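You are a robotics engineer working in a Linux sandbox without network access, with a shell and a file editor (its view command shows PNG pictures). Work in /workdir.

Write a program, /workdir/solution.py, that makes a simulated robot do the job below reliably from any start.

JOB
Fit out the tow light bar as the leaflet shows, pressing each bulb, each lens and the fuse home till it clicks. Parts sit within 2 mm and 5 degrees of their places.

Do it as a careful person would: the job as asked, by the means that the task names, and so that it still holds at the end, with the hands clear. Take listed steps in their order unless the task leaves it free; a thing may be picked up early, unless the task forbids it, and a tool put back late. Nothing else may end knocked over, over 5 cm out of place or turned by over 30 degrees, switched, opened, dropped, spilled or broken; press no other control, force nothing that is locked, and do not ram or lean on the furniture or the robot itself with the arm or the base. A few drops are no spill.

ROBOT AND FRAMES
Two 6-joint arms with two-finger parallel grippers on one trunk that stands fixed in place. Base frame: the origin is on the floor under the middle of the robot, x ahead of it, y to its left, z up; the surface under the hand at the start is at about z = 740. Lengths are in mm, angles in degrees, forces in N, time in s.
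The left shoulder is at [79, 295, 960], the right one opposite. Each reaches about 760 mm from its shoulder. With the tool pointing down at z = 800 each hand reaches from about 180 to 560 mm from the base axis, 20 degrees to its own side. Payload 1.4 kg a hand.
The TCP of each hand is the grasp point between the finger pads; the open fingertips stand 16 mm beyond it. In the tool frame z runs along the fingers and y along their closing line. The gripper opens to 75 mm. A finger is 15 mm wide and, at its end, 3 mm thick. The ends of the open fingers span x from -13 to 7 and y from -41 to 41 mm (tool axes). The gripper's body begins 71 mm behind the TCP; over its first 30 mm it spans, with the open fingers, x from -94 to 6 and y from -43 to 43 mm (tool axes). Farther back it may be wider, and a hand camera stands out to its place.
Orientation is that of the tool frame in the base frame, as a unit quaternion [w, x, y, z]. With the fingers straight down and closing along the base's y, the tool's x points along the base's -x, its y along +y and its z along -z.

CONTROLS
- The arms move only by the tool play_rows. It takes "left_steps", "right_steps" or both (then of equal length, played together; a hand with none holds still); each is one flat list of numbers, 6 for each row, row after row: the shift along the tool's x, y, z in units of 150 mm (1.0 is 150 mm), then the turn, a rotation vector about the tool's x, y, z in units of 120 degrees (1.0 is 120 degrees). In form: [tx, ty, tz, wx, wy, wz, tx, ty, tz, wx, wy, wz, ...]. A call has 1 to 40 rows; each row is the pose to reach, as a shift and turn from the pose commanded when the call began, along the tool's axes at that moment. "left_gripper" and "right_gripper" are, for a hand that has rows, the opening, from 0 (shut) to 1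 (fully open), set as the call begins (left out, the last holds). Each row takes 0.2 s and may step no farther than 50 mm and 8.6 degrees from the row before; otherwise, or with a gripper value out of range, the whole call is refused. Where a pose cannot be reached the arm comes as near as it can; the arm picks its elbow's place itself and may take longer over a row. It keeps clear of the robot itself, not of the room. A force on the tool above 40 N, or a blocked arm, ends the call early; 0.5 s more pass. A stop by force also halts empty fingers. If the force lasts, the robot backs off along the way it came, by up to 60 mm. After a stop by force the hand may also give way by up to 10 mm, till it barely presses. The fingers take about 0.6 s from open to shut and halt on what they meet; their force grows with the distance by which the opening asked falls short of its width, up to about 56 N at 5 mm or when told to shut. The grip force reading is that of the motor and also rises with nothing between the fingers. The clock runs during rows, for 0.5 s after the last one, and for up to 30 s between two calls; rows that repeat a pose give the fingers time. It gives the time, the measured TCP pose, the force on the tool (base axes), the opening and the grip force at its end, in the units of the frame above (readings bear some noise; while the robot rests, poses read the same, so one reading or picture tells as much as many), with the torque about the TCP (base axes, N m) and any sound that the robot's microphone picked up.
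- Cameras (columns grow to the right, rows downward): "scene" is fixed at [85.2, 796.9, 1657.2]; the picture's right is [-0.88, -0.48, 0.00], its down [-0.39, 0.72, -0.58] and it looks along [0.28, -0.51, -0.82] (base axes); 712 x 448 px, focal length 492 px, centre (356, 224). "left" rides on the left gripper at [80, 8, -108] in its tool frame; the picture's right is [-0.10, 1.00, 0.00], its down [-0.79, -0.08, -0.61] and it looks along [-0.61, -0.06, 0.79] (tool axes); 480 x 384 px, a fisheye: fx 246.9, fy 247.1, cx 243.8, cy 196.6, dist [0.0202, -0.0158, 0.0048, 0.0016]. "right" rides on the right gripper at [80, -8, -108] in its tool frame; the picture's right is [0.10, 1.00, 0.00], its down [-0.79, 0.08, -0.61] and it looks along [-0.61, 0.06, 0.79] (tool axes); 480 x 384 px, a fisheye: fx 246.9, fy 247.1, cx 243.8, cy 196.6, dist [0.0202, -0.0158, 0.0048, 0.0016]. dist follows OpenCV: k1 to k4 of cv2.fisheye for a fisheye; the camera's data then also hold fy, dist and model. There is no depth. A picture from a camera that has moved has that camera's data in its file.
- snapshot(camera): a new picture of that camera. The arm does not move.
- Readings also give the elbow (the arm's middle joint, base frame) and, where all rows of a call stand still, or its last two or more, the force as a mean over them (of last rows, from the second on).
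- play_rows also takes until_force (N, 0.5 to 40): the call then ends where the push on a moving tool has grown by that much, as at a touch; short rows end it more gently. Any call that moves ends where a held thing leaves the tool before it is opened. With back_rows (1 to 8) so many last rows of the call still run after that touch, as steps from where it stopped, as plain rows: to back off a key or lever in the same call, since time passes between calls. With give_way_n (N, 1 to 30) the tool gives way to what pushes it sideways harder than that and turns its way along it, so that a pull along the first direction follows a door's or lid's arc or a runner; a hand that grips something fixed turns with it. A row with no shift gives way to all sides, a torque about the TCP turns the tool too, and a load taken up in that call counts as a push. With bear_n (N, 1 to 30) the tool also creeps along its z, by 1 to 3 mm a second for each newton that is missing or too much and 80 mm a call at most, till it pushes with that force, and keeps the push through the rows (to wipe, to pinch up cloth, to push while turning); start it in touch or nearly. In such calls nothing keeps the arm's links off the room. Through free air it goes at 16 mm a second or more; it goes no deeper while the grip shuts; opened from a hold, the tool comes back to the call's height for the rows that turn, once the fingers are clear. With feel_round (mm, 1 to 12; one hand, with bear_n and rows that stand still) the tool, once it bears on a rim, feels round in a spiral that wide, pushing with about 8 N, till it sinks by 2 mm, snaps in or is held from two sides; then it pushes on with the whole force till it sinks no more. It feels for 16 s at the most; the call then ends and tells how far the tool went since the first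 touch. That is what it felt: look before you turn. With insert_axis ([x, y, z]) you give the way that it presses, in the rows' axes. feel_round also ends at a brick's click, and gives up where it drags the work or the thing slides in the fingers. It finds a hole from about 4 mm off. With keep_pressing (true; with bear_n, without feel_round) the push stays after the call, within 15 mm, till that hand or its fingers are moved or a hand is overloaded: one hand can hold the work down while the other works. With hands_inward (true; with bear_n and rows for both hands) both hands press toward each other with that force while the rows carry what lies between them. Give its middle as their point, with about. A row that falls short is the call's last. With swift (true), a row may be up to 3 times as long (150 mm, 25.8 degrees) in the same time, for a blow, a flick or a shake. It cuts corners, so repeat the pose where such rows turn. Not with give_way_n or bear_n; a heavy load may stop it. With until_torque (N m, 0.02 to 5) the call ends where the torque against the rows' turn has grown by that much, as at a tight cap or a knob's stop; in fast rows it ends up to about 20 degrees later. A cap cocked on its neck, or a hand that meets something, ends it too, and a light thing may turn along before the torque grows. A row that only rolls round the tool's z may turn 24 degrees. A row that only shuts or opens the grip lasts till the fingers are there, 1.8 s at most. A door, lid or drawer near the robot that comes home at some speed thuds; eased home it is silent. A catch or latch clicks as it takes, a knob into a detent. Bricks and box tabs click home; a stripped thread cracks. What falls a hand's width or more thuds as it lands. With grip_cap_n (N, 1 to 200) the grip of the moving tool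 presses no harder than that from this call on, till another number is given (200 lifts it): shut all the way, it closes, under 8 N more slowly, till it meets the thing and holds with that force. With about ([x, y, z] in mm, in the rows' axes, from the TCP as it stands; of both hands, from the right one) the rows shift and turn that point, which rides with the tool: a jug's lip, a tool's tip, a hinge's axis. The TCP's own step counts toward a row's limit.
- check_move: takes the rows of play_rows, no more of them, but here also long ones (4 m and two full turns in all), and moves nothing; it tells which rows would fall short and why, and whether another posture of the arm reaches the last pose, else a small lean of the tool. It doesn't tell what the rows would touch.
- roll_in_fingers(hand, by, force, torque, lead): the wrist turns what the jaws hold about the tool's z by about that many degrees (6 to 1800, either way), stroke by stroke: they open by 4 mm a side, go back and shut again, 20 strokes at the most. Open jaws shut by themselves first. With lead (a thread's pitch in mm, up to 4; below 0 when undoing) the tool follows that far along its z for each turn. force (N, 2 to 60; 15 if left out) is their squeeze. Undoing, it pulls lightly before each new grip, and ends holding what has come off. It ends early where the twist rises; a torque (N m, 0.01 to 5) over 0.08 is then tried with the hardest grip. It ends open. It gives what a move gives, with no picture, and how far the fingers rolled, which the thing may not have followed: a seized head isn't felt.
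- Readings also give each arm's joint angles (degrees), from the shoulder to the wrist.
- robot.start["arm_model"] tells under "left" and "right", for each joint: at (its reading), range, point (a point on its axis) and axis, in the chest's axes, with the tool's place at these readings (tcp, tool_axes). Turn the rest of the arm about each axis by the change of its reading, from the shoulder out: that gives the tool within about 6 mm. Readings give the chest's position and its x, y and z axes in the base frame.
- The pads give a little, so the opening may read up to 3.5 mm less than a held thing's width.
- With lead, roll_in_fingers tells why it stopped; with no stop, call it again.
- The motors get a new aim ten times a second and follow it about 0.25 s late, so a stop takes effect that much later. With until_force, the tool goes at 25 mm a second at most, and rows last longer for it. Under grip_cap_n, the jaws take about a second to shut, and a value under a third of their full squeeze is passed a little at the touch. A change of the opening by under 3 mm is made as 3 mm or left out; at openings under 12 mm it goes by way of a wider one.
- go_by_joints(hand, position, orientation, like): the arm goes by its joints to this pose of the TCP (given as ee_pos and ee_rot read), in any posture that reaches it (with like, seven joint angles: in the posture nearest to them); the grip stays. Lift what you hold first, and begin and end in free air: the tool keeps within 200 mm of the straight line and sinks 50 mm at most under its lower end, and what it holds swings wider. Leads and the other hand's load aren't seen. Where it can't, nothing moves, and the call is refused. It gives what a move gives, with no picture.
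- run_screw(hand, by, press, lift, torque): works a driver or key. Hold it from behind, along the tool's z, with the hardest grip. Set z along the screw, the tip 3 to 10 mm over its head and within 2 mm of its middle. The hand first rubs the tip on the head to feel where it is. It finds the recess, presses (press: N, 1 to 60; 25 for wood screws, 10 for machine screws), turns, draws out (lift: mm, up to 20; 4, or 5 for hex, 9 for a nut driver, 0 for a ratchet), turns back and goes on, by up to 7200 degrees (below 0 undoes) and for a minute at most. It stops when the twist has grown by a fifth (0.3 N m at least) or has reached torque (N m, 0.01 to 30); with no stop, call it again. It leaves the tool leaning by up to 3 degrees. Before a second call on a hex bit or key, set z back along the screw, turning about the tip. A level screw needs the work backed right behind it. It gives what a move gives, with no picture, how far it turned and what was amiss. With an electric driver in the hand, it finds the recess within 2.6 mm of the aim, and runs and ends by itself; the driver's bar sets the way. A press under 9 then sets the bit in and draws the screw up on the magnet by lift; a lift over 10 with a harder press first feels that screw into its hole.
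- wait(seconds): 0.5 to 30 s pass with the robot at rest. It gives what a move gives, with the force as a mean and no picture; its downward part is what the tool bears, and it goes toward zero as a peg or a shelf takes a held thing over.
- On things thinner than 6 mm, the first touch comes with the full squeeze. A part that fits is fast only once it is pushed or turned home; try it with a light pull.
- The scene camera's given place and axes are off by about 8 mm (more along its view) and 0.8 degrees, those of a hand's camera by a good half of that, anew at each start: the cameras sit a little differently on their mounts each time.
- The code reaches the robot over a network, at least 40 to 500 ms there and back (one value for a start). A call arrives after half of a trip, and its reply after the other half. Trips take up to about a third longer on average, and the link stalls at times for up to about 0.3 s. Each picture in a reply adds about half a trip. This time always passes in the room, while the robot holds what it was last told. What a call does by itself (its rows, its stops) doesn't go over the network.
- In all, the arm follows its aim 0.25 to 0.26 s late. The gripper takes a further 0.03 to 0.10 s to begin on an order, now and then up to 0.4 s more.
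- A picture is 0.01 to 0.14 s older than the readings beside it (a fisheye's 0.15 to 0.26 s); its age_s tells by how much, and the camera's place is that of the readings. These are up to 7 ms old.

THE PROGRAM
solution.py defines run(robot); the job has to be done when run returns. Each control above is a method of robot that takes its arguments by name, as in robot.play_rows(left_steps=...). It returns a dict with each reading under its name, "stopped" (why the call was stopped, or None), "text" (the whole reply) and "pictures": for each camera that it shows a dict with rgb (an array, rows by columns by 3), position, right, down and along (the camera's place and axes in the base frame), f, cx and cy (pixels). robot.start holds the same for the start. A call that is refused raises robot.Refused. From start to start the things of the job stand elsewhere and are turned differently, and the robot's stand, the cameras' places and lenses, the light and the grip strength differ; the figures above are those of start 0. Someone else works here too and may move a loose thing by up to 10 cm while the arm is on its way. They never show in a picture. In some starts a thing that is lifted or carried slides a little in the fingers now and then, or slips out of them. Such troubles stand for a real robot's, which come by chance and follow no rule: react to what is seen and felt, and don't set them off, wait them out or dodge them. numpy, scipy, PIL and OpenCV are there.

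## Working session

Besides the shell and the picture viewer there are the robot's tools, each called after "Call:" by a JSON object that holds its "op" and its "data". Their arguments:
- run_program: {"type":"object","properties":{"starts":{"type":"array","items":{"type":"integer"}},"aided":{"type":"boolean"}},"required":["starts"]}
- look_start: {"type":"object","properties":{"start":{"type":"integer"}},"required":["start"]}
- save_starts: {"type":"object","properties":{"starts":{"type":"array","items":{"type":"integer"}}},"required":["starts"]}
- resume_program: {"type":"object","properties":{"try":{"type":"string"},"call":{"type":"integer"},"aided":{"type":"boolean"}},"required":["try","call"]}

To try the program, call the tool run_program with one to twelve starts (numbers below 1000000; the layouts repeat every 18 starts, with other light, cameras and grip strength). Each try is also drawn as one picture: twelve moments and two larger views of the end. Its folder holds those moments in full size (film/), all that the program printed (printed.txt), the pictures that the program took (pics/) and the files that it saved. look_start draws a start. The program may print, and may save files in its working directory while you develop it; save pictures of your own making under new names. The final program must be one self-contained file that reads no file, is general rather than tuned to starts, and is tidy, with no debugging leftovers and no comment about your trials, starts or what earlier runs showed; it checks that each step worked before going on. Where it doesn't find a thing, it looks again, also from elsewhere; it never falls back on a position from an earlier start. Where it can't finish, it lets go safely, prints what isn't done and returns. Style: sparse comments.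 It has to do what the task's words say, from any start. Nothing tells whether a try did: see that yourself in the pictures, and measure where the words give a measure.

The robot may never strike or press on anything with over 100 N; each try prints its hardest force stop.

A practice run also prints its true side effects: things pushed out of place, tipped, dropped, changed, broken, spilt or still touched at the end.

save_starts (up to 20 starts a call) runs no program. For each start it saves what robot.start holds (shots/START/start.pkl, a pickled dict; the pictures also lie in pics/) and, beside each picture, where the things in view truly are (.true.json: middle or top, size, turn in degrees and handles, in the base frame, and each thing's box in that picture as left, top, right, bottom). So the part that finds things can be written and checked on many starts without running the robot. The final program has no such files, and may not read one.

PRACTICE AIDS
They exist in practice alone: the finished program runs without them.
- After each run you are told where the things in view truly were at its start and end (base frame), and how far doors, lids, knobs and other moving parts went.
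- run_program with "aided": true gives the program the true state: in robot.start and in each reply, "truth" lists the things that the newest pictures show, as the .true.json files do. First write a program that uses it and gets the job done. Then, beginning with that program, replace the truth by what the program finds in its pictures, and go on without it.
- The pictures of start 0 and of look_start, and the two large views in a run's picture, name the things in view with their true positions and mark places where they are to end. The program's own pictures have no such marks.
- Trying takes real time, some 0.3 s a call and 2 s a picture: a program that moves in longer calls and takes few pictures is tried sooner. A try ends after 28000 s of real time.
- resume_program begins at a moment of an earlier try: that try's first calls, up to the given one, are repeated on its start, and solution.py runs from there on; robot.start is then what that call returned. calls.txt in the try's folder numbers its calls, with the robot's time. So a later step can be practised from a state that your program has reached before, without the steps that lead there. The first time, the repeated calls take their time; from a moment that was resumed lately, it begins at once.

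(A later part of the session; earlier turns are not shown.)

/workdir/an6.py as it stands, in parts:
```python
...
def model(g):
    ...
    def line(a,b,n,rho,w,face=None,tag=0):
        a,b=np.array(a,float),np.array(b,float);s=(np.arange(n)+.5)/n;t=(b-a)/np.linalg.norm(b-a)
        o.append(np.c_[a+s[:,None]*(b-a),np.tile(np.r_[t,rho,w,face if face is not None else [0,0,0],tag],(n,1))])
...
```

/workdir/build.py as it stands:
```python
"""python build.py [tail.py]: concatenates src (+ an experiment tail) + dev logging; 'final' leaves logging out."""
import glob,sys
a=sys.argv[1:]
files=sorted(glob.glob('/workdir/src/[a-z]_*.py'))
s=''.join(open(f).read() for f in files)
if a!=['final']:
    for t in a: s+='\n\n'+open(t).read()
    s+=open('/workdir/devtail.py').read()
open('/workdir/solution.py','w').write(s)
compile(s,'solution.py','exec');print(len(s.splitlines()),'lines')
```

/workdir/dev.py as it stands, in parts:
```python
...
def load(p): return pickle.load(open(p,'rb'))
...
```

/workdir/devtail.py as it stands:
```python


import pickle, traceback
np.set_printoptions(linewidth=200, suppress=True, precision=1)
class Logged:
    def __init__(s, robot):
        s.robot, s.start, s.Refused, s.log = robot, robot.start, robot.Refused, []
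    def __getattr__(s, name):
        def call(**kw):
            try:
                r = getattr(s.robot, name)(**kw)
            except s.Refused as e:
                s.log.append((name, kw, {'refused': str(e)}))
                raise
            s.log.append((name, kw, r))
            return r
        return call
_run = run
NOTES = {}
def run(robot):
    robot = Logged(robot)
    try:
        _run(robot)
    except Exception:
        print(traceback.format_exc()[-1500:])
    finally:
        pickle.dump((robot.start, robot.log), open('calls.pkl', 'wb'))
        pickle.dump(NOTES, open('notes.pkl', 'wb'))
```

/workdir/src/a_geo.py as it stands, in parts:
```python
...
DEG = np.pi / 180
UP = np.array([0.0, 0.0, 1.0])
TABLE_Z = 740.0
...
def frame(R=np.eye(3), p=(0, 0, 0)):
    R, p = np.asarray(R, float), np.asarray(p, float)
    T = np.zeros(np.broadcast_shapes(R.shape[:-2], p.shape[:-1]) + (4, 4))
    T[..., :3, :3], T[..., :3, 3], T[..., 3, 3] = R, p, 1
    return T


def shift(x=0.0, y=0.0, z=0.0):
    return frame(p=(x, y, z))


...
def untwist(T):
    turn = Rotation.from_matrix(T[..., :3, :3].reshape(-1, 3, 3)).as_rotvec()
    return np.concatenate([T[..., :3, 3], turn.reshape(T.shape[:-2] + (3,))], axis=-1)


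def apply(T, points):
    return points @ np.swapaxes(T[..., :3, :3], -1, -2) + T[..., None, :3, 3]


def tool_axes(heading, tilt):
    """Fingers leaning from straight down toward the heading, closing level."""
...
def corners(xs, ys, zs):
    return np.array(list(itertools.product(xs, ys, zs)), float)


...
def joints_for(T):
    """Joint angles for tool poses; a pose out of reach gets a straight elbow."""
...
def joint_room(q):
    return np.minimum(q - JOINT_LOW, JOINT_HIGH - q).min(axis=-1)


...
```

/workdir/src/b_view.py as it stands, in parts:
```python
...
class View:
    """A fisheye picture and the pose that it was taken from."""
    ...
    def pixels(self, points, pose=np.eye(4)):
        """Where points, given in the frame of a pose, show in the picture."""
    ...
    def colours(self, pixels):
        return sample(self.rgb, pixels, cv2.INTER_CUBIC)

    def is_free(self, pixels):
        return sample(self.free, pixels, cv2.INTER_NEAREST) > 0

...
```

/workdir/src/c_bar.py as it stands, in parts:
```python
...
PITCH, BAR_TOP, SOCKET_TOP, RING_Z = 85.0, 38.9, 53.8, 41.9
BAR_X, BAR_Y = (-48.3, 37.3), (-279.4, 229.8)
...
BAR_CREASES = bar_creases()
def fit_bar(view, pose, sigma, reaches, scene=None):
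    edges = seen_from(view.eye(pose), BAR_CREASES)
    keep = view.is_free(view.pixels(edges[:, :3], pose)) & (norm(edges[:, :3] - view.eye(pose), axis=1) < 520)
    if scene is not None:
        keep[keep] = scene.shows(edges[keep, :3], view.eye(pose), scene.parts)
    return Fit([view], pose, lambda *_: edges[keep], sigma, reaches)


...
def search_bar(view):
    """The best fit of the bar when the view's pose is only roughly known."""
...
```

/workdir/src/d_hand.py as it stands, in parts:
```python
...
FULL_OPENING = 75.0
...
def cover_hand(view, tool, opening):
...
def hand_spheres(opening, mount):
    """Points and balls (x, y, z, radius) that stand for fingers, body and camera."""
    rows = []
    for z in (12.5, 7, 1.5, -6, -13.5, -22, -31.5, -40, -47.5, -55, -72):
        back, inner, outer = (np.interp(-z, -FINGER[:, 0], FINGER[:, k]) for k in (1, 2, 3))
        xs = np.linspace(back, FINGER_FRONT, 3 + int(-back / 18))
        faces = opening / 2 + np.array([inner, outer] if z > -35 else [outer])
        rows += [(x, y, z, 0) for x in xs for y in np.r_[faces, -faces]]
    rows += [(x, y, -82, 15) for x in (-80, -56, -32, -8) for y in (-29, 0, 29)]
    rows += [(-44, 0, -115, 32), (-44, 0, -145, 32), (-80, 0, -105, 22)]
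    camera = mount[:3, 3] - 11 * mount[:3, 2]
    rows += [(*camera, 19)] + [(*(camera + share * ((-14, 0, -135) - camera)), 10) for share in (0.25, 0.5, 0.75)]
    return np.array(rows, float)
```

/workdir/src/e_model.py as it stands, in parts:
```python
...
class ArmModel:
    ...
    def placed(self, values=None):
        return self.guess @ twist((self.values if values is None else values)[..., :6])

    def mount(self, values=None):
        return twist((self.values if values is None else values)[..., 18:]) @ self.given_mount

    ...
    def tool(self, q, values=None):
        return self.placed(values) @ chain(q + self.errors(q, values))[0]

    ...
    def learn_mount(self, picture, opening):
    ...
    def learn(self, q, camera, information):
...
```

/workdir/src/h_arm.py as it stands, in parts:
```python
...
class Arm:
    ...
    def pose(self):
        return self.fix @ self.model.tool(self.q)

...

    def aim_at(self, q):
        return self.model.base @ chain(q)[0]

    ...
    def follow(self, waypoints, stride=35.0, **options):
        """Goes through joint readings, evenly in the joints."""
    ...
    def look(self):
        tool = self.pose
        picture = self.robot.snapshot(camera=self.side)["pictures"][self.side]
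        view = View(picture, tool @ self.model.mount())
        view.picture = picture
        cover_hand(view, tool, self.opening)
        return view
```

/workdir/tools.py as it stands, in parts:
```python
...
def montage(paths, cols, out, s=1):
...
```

View /workdir/v/a.png

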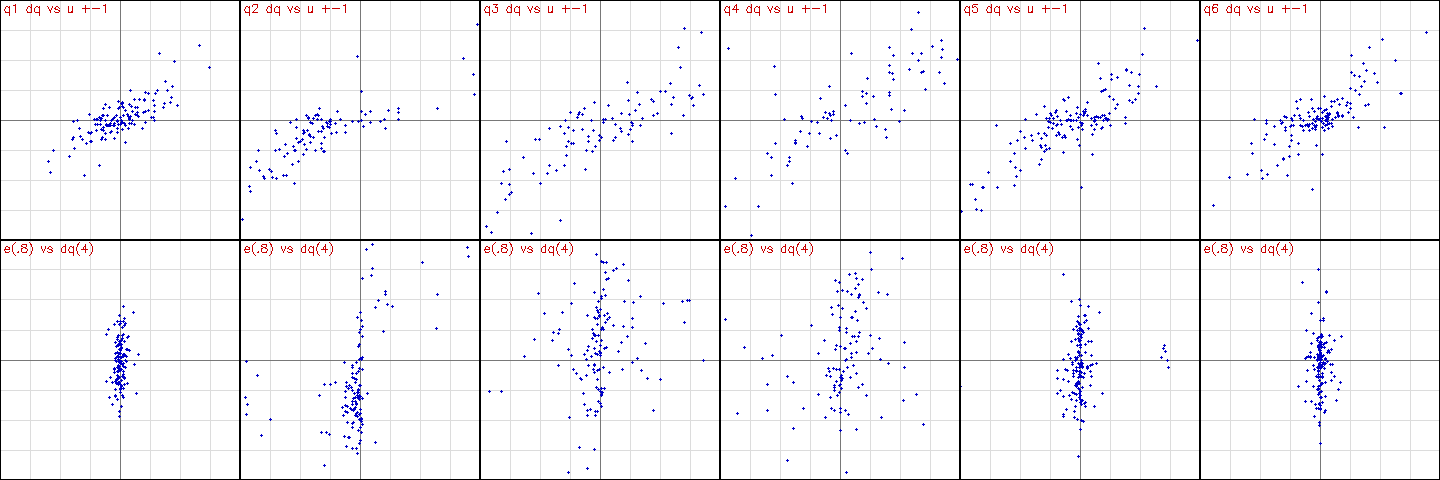

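```bash
cd /workdir
cat > src/g_scene.py <<'E'


# --------------------------------------------------------------- the scene

class Solid:
    """A prism with round corners, given by its extents in the frame of a pose."""

    def __init__(self, pose, xs, ys, zs, radius=0.0):
        low, high = np.array([xs, ys, zs], float).T
        self.into, self.half, self.radius = inv(pose @ shift(*(low + high) / 2)), (high - low) / 2, radius

    def local(self, points):
        return points @ self.into[:3, :3].T + self.into[:3, 3]

    def distance(self, points):
        x, y, z = np.moveaxis(np.abs(self.local(points)) - self.half + (self.radius, self.radius, 0), -1, 0)
        side = np.hypot(np.maximum(x, 0), np.maximum(y, 0)) + np.minimum(np.maximum(x, y), 0) - self.radius
        return np.hypot(np.maximum(side, 0), np.maximum(z, 0)) + np.minimum(np.maximum(side, z), 0)

    def hides(self, eye, points, margin=0.0):
        start = self.local(eye)
        way = self.local(points) - start + 1e-9
        middle, half = -start / way, (self.half + margin) / np.abs(way)
        return (middle - half).max(axis=-1).clip(0) < (middle + half).min(axis=-1).clip(None, 1)


def post(pose, radius, zs):
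    return Solid(pose, (-radius, radius), (-radius, radius), zs, radius)


class Scene:
    def __init__(self, robot_base):
        self.robot_base = robot_base
        self.leaflet = None
        self.parts = []

    def furniture(self):
        here = np.eye(4)
        solids = [Solid(here, BAR_X, BAR_Y, (0, BAR_TOP), 6),
                  Solid(self.robot_base, (-200, 160), (-440, 440), (850, 900))]
        if self.leaflet is None:
            solids.append(Solid(here, (80, 400), (-450, 450), (0, 270)))
        return solids

    def room(self, tools, balls):
        """How near the balls come to anything, for each pose of the tool."""
        points = apply(tools, balls[:, :3])
        gaps = points[..., 2]
        for solid in self.furniture():
            gaps = np.minimum(gaps, solid.distance(points))
        return (gaps - balls[:, 3]).min(axis=-1)
E
cat > src/i_survey.py <<'E'


# ------------------------------------------------------------ looking round

TUCKED = joints_for(frame(tool_axes(0.0, 10 * DEG), (300, 0, 10)))
PARKED_SWIVEL = 65 * DEG


def tucked(swivel):
    return np.r_[swivel, TUCKED[1:]]


def route(arm, scene, goal):
    """Joint waypoints to the goal, drawing the arm in and up as far as is needed."""
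    for share in (0, 0.25, 0.5, 0.75, 1):
        stops = [arm.q] + [q + share * (tucked(q[0]) - q) for q in (arm.q, goal)] + [goal]
        path = np.vstack([np.linspace(a, b, 16) for a, b in zip(stops, stops[1:])])
        room = scene.room(arm.model.tool(path), arm.balls())
        if room.min() >= min(25, 0.8 * room[0], 0.8 * room[-1]):
            break
    return stops[1:] if share else [goal]


class Lookouts:
    """Safe postures to take pictures from."""

    def __init__(self, arm, scene, random):
        swivel, reach, height, turn, tilt = random.uniform((-70, 200, -110, -100, -35), (95, 620, 110, 100, 35), (3000, 5)).T
        swivel = arm.outward * swivel * DEG
        place = np.c_[reach * np.cos(swivel), reach * np.sin(swivel), height]
        q = joints_for(frame(tool_axes(swivel + turn * DEG, tilt * DEG), place))
        q = q[(joint_room(q) > 8 * DEG) & (np.abs(q[:, 4]) < 30 * DEG)]
        self.q = q[scene.room(arm.model.tool(q), arm.balls()) > 45]
        self.cameras = arm.model.tool(self.q) @ arm.model.mount()
        self.lens, self.scene = arm.lens(), scene

    def sight(self, points, cameras=None):
        """How well each posture shows each point: 0 not at all, 1 from 250 mm straight above."""
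        cameras = self.cameras if cameras is None else cameras
        eyes = cameras[:, None, :3, 3]
        shown = self.lens.is_free(self.lens.pixels(apply(inv(cameras), points), self.lens.pose))
        for solid in self.scene.furniture():
            shown &= ~solid.hides(eyes, points)
        distance = norm(eyes - points, axis=-1)
        return shown * ((eyes - points)[..., 2] / distance).clip(0) ** 2 * (250 / distance.clip(200))
E
python - <<'E'
import re
s=open('/workdir/src/h_arm.py').read()
s=s.replace('''    def aim_at(self, q):''','''    def balls(self, opening=None):
        return hand_spheres(self.opening if opening is None else opening, self.model.mount())

    def lens(self):
        """What the camera can see past the open hand."""
        view = View(self.robot.start["pictures"][self.side], self.model.mount())
        cover_hand(view, np.eye(4), FULL_OPENING)
        view.free = cv2.erode(view.free, np.ones((31, 31)), borderValue=0)
        return view

    def aim_at(self, q):''')
s=s.replace("        view.picture = picture\n","        view.picture, view.arm, view.q = picture, self, self.q\n")
open('/workdir/src/h_arm.py','w').write(s)
s=open('/workdir/src/d_hand.py').read()
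s=s.replace("(-80, 0, -105, 22)]","(-80, 0, -105, 22), (-44, 0, -185, 65)]")
open('/workdir/src/d_hand.py','w').write(s)
E
cat > x4.py <<'E'
def sight_bar(arm, view, wide):
    fit = search_bar(view) if wide else fit_bar(view, np.eye(4), [5, 5, 5, .02, .02, .02], (8, 5, 3, 2, 1.5, 1.5))
    ok = fit.hits > 80 and fit.share > 0.5
    eye = view.pose[:3, 3]
    print(arm.side[0], 'W' if wide else 'N', fit.hits, round(fit.share, 2), untwist(fit.pose)[:3], end=' | ')
    if ok:
        arm.model.learn(view.q, inv(fit.pose) @ view.pose, fit.information)
    return ok

def run(robot):
    arms = [Arm(robot, 'left'), Arm(robot, 'right')]
    random = np.random.default_rng(0)
    views = []
    for arm in arms:
        print('mount', arm.model.learn_mount(robot.start['pictures'][arm.side], arm.opening), end=' ')
    for arm in arms[::-1]:
        arm.follow([tucked(arm.q[0]), tucked(arm.outward * PARKED_SWIVEL)])
    for swivel, arm in itertools.product((-20, 10, -50), arms):
        arm.follow([tucked(arm.outward * swivel * DEG)])
        views.append(arm.look())
        if sight_bar(arm, views[-1], True):
            break
        arm.follow([tucked(arm.outward * PARKED_SWIVEL)])
    first = arm
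    scene = Scene(None)
    cells = corners(np.arange(170, 790, 35), np.arange(-735, 736, 35), (TABLE_Z + 8,))
    seen = np.zeros(len(cells))
    for arm in sorted(arms, key=lambda a: a is not first):
        scene.robot_base = first.model.placed() @ inv(first.model.base)
        if arm is not first:
            arm.model.guess = scene.robot_base @ arm.model.base
        for k in range(10):
            if len(arm.model.sightings) >= 6: break
            look = Lookouts(arm, scene, random)
            worth = look.sight(BAR_CREASES[::7, :3] + 2 * UP).sum(axis=1)
            novel = np.min([norm((look.q - q) * (2, 1.5, 1, 1, 1.5, 0.6), axis=1) for q in [arm.q] + [s[0] for s in arm.model.sightings]], axis=0)
            goal = look.q[np.argmax(np.minimum(worth, 0.55 * worth.max()) * novel)]
            arm.follow(route(arm, scene, goal))
            views.append(arm.look())
            sight_bar(arm, views[-1], len(arm.model.sightings) < 3)
        print()
        scene.robot_base = first.model.placed() @ inv(first.model.base)
        points = apply(scene.robot_base, cells)
        look = Lookouts(arm, scene, random)
        need = (cells[:, 1] * arm.outward > -40) * 1.2
        done = np.array([v.arm.model.tool(v.q) @ v.arm.model.mount() for v in views])
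        need = (need - look.sight(points, done).clip(0, .6).sum(axis=0)).clip(0)
        gain = look.sight(points).clip(0, .6)
        for k in range(7):
            score = np.minimum(gain, need).sum(axis=1); best = np.argmax(score)
            print(round(score[best]), end=' ')
            if score[best] < 6: break
            need = (need - gain[best]).clip(0); gain[norm(look.cameras[:, :3, 3] - look.cameras[best, :3, 3], axis=1) < 100] = 0
            try:
                arm.follow(route(arm, scene, look.q[best]))
            except Trouble as e:
                print(e); continue
            views.append(arm.look())
            sight_bar(arm, views[-1], False)
        print()
        arm.follow(route(arm, scene, tucked(arm.outward * PARKED_SWIVEL)))
    NOTES['views'] = [(v.arm.side, v.q, v.picture, v.arm.model.tool(v.q), v.arm.model.mount()) for v in views]
    NOTES['models'] = {a.side: dict(vars(a.model)) for a in arms}
    NOTES['base'] = scene.robot_base
    print(len(views), 'views; t', arm.reading['t'])
E
python build.py x4.py
cat > fake.py <<'E'
"""Offline smoke test with a kinematic fake robot that shows the start pictures."""
import pickle,numpy as np
class Replay:
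    class Refused(Exception): pass
    def __init__(s,path):
        s.start,s.log=pickle.load(open(path,'rb'));s.k=0
    def __getattr__(s,name):
        def call(**kw):
            if s.k>=len(s.log): raise SystemExit('end of log')
            n,k,r=s.log[s.k];s.k+=1
            if n!=name: raise SystemExit(f'diverged at {s.k}: {n} vs {name}')
            if 'refused' in r: raise s.Refused(r['refused'])
            return r
        return call
E
```

```text
827 lines
```

Call:
{"op": "run_program", "data": {"starts": [0], "aided": true}}

```text
start 0: the program ran to its end; ended at 135 s after 67 calls; force stops 0; side effects: none; picture: runs/014_start0/film.png
truly, at the start (base frame, mm): reflector cup middle [312.0, 411.0, 748.0], turned 3.0 degrees; reflector cup middle [544.0, 541.0, 748.0], turned 148.0 degrees; reflector cup middle [641.0, -21.0, 748.0], turned -170.0 degrees; reflector cup middle [731.0, 508.0, 748.0], turned 50.0 degrees; reflector cup middle [675.0, -232.0, 748.0], turned 155.0 degrees; push-in bulb middle [497.0, 237.0, 751.0], turned 118.0 degrees; amber beehive lens middle [506.0, -215.0, 768.0], turned -60.0 degrees; push-in bulb middle [491.0, 407.0, 754.0], turned 76.0 degrees; red beehive lens middle [314.0, 627.0, 768.0], turned 15.0 degrees; push-in bulb middle [482.0, 36.0, 751.0], turned 126.0 degrees; white beehive lens middle [608.0, -320.0, 768.0], turned 53.0 degrees; push-in bulb middle [259.0, 33.0, 751.0], turned -168.0 degrees; red beehive lens middle [234.0, -112.0, 768.0], turned 120.0 degrees; push-in bulb middle [494.0, 116.0, 751.0], turned 76.0 degrees; amber beehive lens middle [343.0, 235.0, 768.0], turned -100.0 degrees; green fuse middle [349.0, 10.0, 744.0], turned 22.0 degrees
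truly, at the end (base frame, mm): reflector cup middle [544.0, 541.0, 748.0], turned 148.0 degrees; reflector cup middle [641.0, -21.0, 748.0], turned -170.0 degrees; reflector cup middle [731.0, 508.0, 748.0], turned 50.0 degrees; reflector cup middle [675.0, -232.0, 748.0], turned 155.0 degrees; push-in bulb middle [497.0, 237.0, 751.0], turned 118.0 degrees; amber beehive lens middle [506.0, -215.0, 768.0], turned -60.0 degrees; push-in bulb middle [491.0, 407.0, 754.0], turned 76.0 degrees; red beehive lens middle [314.0, 627.0, 768.0], turned 15.0 degrees; push-in bulb middle [482.0, 36.0, 751.0], turned 126.0 degrees; white beehive lens middle [608.0, -320.0, 768.0], turned 53.0 degrees; red beehive lens middle [234.0, -112.0, 768.0], turned 120.0 degrees; push-in bulb middle [494.0, 116.0, 751.0], turned 76.0 degrees; amber beehive lens middle [343.0, 235.0, 768.0], turned -100.0 degrees; green fuse middle [349.0, 10.0, 744.0], turned 22.0 degrees
truly, parts that move: card box lid flap turns from 90 (shut) to 0 (open) degrees: 0 at the start, 0 to 0 on the way, 0 at the end; card box lid turns from 90 (shut) to 0 (open) degrees: 0 at the start, 0 to 0 on the way, 0 at the end
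mount True mount True l W 218 0.54 [  9.4 183.4   2.9] | l W 70 0.44 [-4.3 -3.5  3.1] | l W 96 0.52 [7.5 1.5 0.9] | l W 202 0.59 [-0.5 -2.6  4.7] | l N 252 0.6 [ 1.3 -1.   0.5] | l N 263 0.55 [ 0.5 -0.6 -1.1] | l N 138 0.58 [-0.3 -1.7 -0.5] | 
53 l N 1 0.5 [ 0.1  0.1 -0. ] | 41 l N 0 0.0 [0. 0. 0.] | 29 l N 81 0.54 [ 0.1 -0.3 -1. ] | 19 l N 222 0.64 [ 1.2 -0.5 -2.3] | 13 l N 43 0.62 [-1.1 -0.1 -1.7] | 10 l N 0 0.0 [0. 0. 0.] | 7 l N 1 1.0 [-0.1 -0.  -0.1] | 
r W 253 0.69 [-0.3 14.2 10.8] | r W 193 0.82 [-7.  -4.2  4.7] | r W 204 0.66 [-0.2  2.3  0. ] | r N 170 0.76 [0.1 0.9 1.6] | r N 330 0.7 [-2.2  0.6  0.2] | r N 240 0.81 [ 2.  -0.8 -1.5] | 
64 r N 0 0.0 [0. 0. 0.] | 55 r N 0 0.0 [0. 0. 0.] | 42 r N 0 0.0 [0. 0. 0.] | 27 r N 0 0.0 [0. 0. 0.] | 18 r N 0 0.0 [0. 0. 0.] | 16 r N 0 0.0 [0. 0. 0.] | 14 r N 4 0.67 [-1.1 -0.  -0.6] | 
27 views; t 135.0
```

```bash
cd /workdir; python - <<'E'
from dev import *
N=load('runs/014_start0/notes.pkl')
montage([v[2]['rgb'][...,::-1].copy() for v in N['views']],6,'v/a.png',.62)
print(N['base'][:3,3], untwist(N['base'])[3:]/DEG)
E
du -sh runs/014_start0; df -h . | tail -1
```

```text
[-547.51 -188.64 -743.73] [ 0.   -0.43  0.02]
45M	runs/014_start0
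/dev/vda        252G  2.1G   80G   3% /
```

View /workdir/v/a.png

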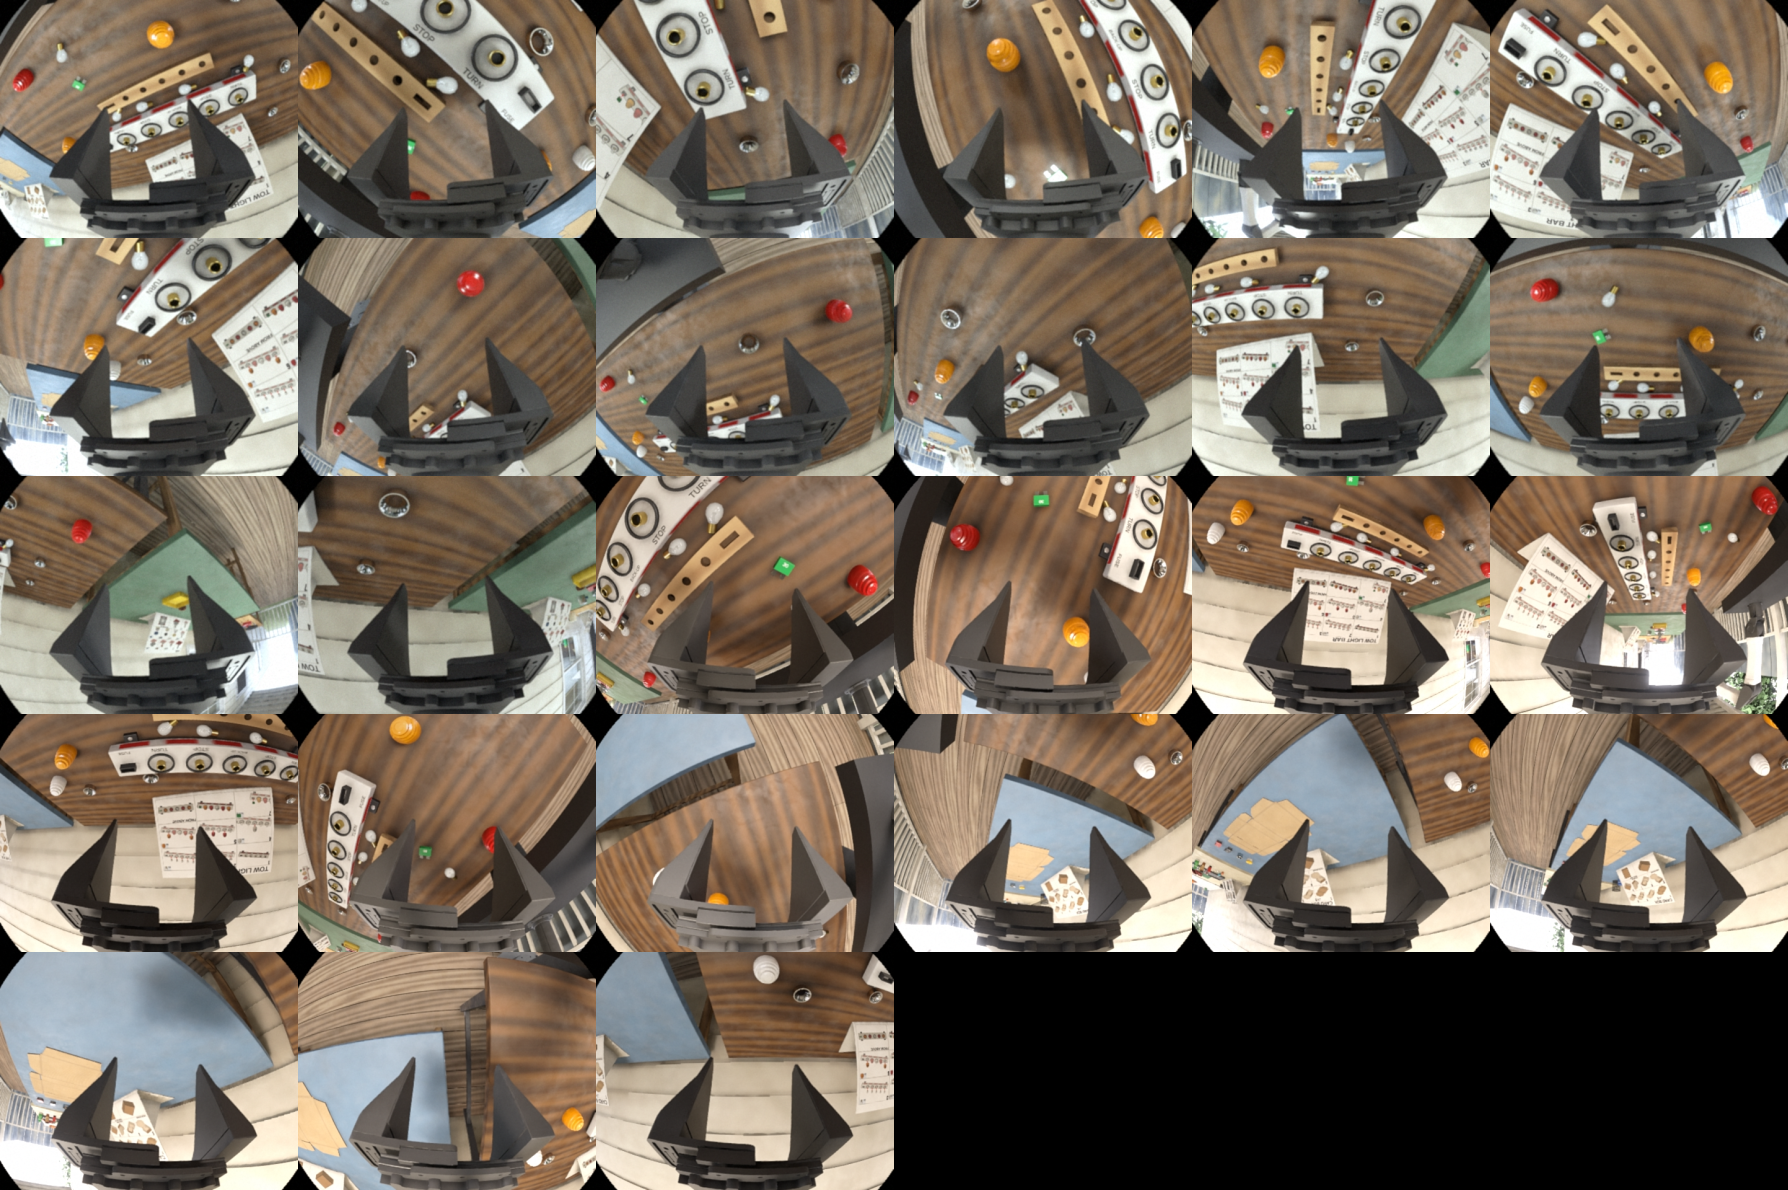

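```bash
cd /workdir; cat >> dev.py <<'E'
def survey(run):
    N=load(f'runs/{run}/notes.pkl');V=[]
    for side,q,pic,tool,mount in N['views']:
        v=View(pic,tool@mount);cover_hand(v,tool,75);v.side=side;v.picture=pic;V.append(v)
    return N,V
def mosaic(V,z=0,res=1.,xs=(-520,420),ys=(-700,700)):
    X,Y=np.meshgrid(np.arange(xs[1],xs[0],-res),np.arange(ys[1],ys[0],-res),indexing='ij');P=np.stack([X,Y,0*X+z],-1)
    best=np.zeros(X.shape);im=np.zeros(X.shape+(3,))
    for v in V:
        u=v.pixels(P);d=v.pose[:3,3]-P;w=v.is_free(u)*d[...,2]**2/norm(d,axis=-1)**3
        m=w>best;im[m]=v.colours(u)[m];best=np.maximum(best,w)
    im=im.clip(0,255).astype(np.uint8)[...,::-1].copy()
    for x in range(-500,500,100):
        r=int((xs[1]-x)/res);cv2.line(im,(0,r),(12,r),(0,255,255));cv2.putText(im,str(x),(14,r+4),0,.4,(0,255,255))
    for y in range(-700,700,100):
        c=int((ys[1]-y)/res);cv2.line(im,(c,0),(c,12),(0,255,255));cv2.putText(im,str(y),(c-12,24),0,.4,(0,255,255))
    return im
E
python - <<'E'
from dev import *
N,V=survey('014_start0');cv2.imwrite('v/a.png',mosaic(V))
E
```

```text
(no output)
```

View /workdir/v/a.png

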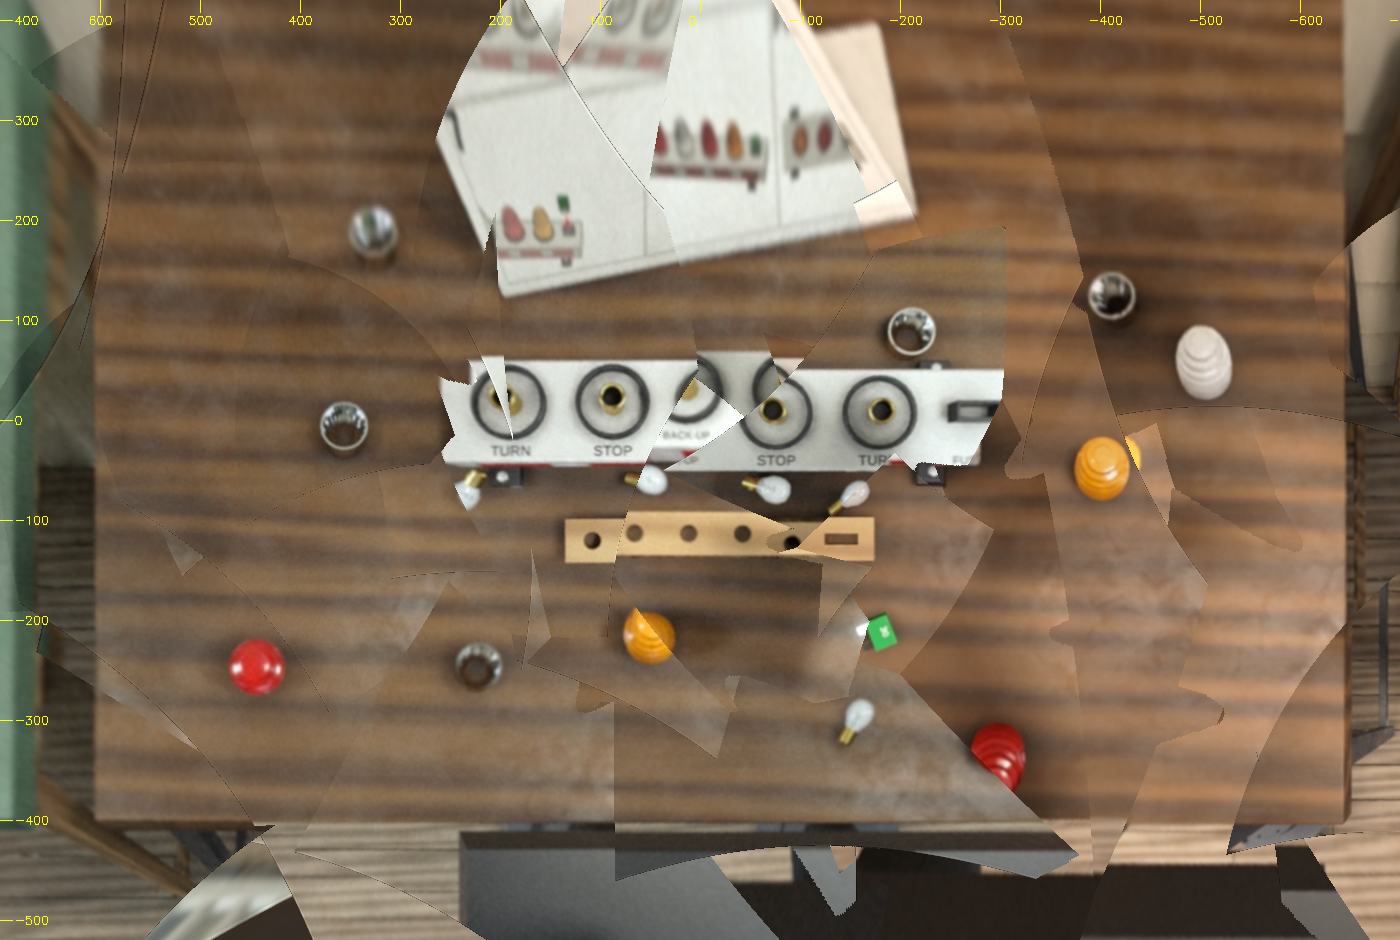

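```bash
cd /workdir
python - <<'E'
s=open('/workdir/x4.py').read()
s=s.replace("cells = corners(np.arange(170, 790, 35), np.arange(-735, 736, 35), (TABLE_Z + 8,))","points = corners(np.arange(-380, 250, 35), np.arange(-615, 580, 35), (8,))")
s=s.replace("    seen = np.zeros(len(cells))\n","")
s=s.replace("points = apply(scene.robot_base, cells)","cells = apply(inv(scene.robot_base), points)")
s=s.replace("fit.share > 0.5","fit.share > 0.45")
s=s.replace("    print(arm.side[0], 'W' if wide else 'N', fit.hits, round(fit.share, 2), untwist(fit.pose)[:3], end=' | ')\n","    NOTES.setdefault('fits', []).append((arm.side, wide, fit.hits, fit.share, untwist(fit.pose)))\n")
s=s.replace("        print()\n","").replace("            print(round(score[best]), end=' ')\n","").replace("print('mount', arm","print(arm")
open('/workdir/x4.py','w').write(s)
s=open('/workdir/src/i_survey.py').read()
s=s.replace("""        self.q = q[scene.room(arm.model.tool(q), arm.balls()) > 45]
""","""        tools = arm.model.tool(q)
        self.q = q[(scene.room(tools, arm.balls()) > 45) & (tools[:, 1, 3] > TABLE_Y[0]) & (tools[:, 1, 3] < TABLE_Y[1])]
""")
open('/workdir/src/i_survey.py','w').write(s)
s=open('/workdir/src/g_scene.py').read()
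s=s.replace("class Solid:","TABLE_X, TABLE_Y = (-395.0, 420.0), (-640.0, 600.0)\n\n\nclass Solid:")
open('/workdir/src/g_scene.py','w').write(s)
E
python build.py x4.py
```

```text
827 lines
```

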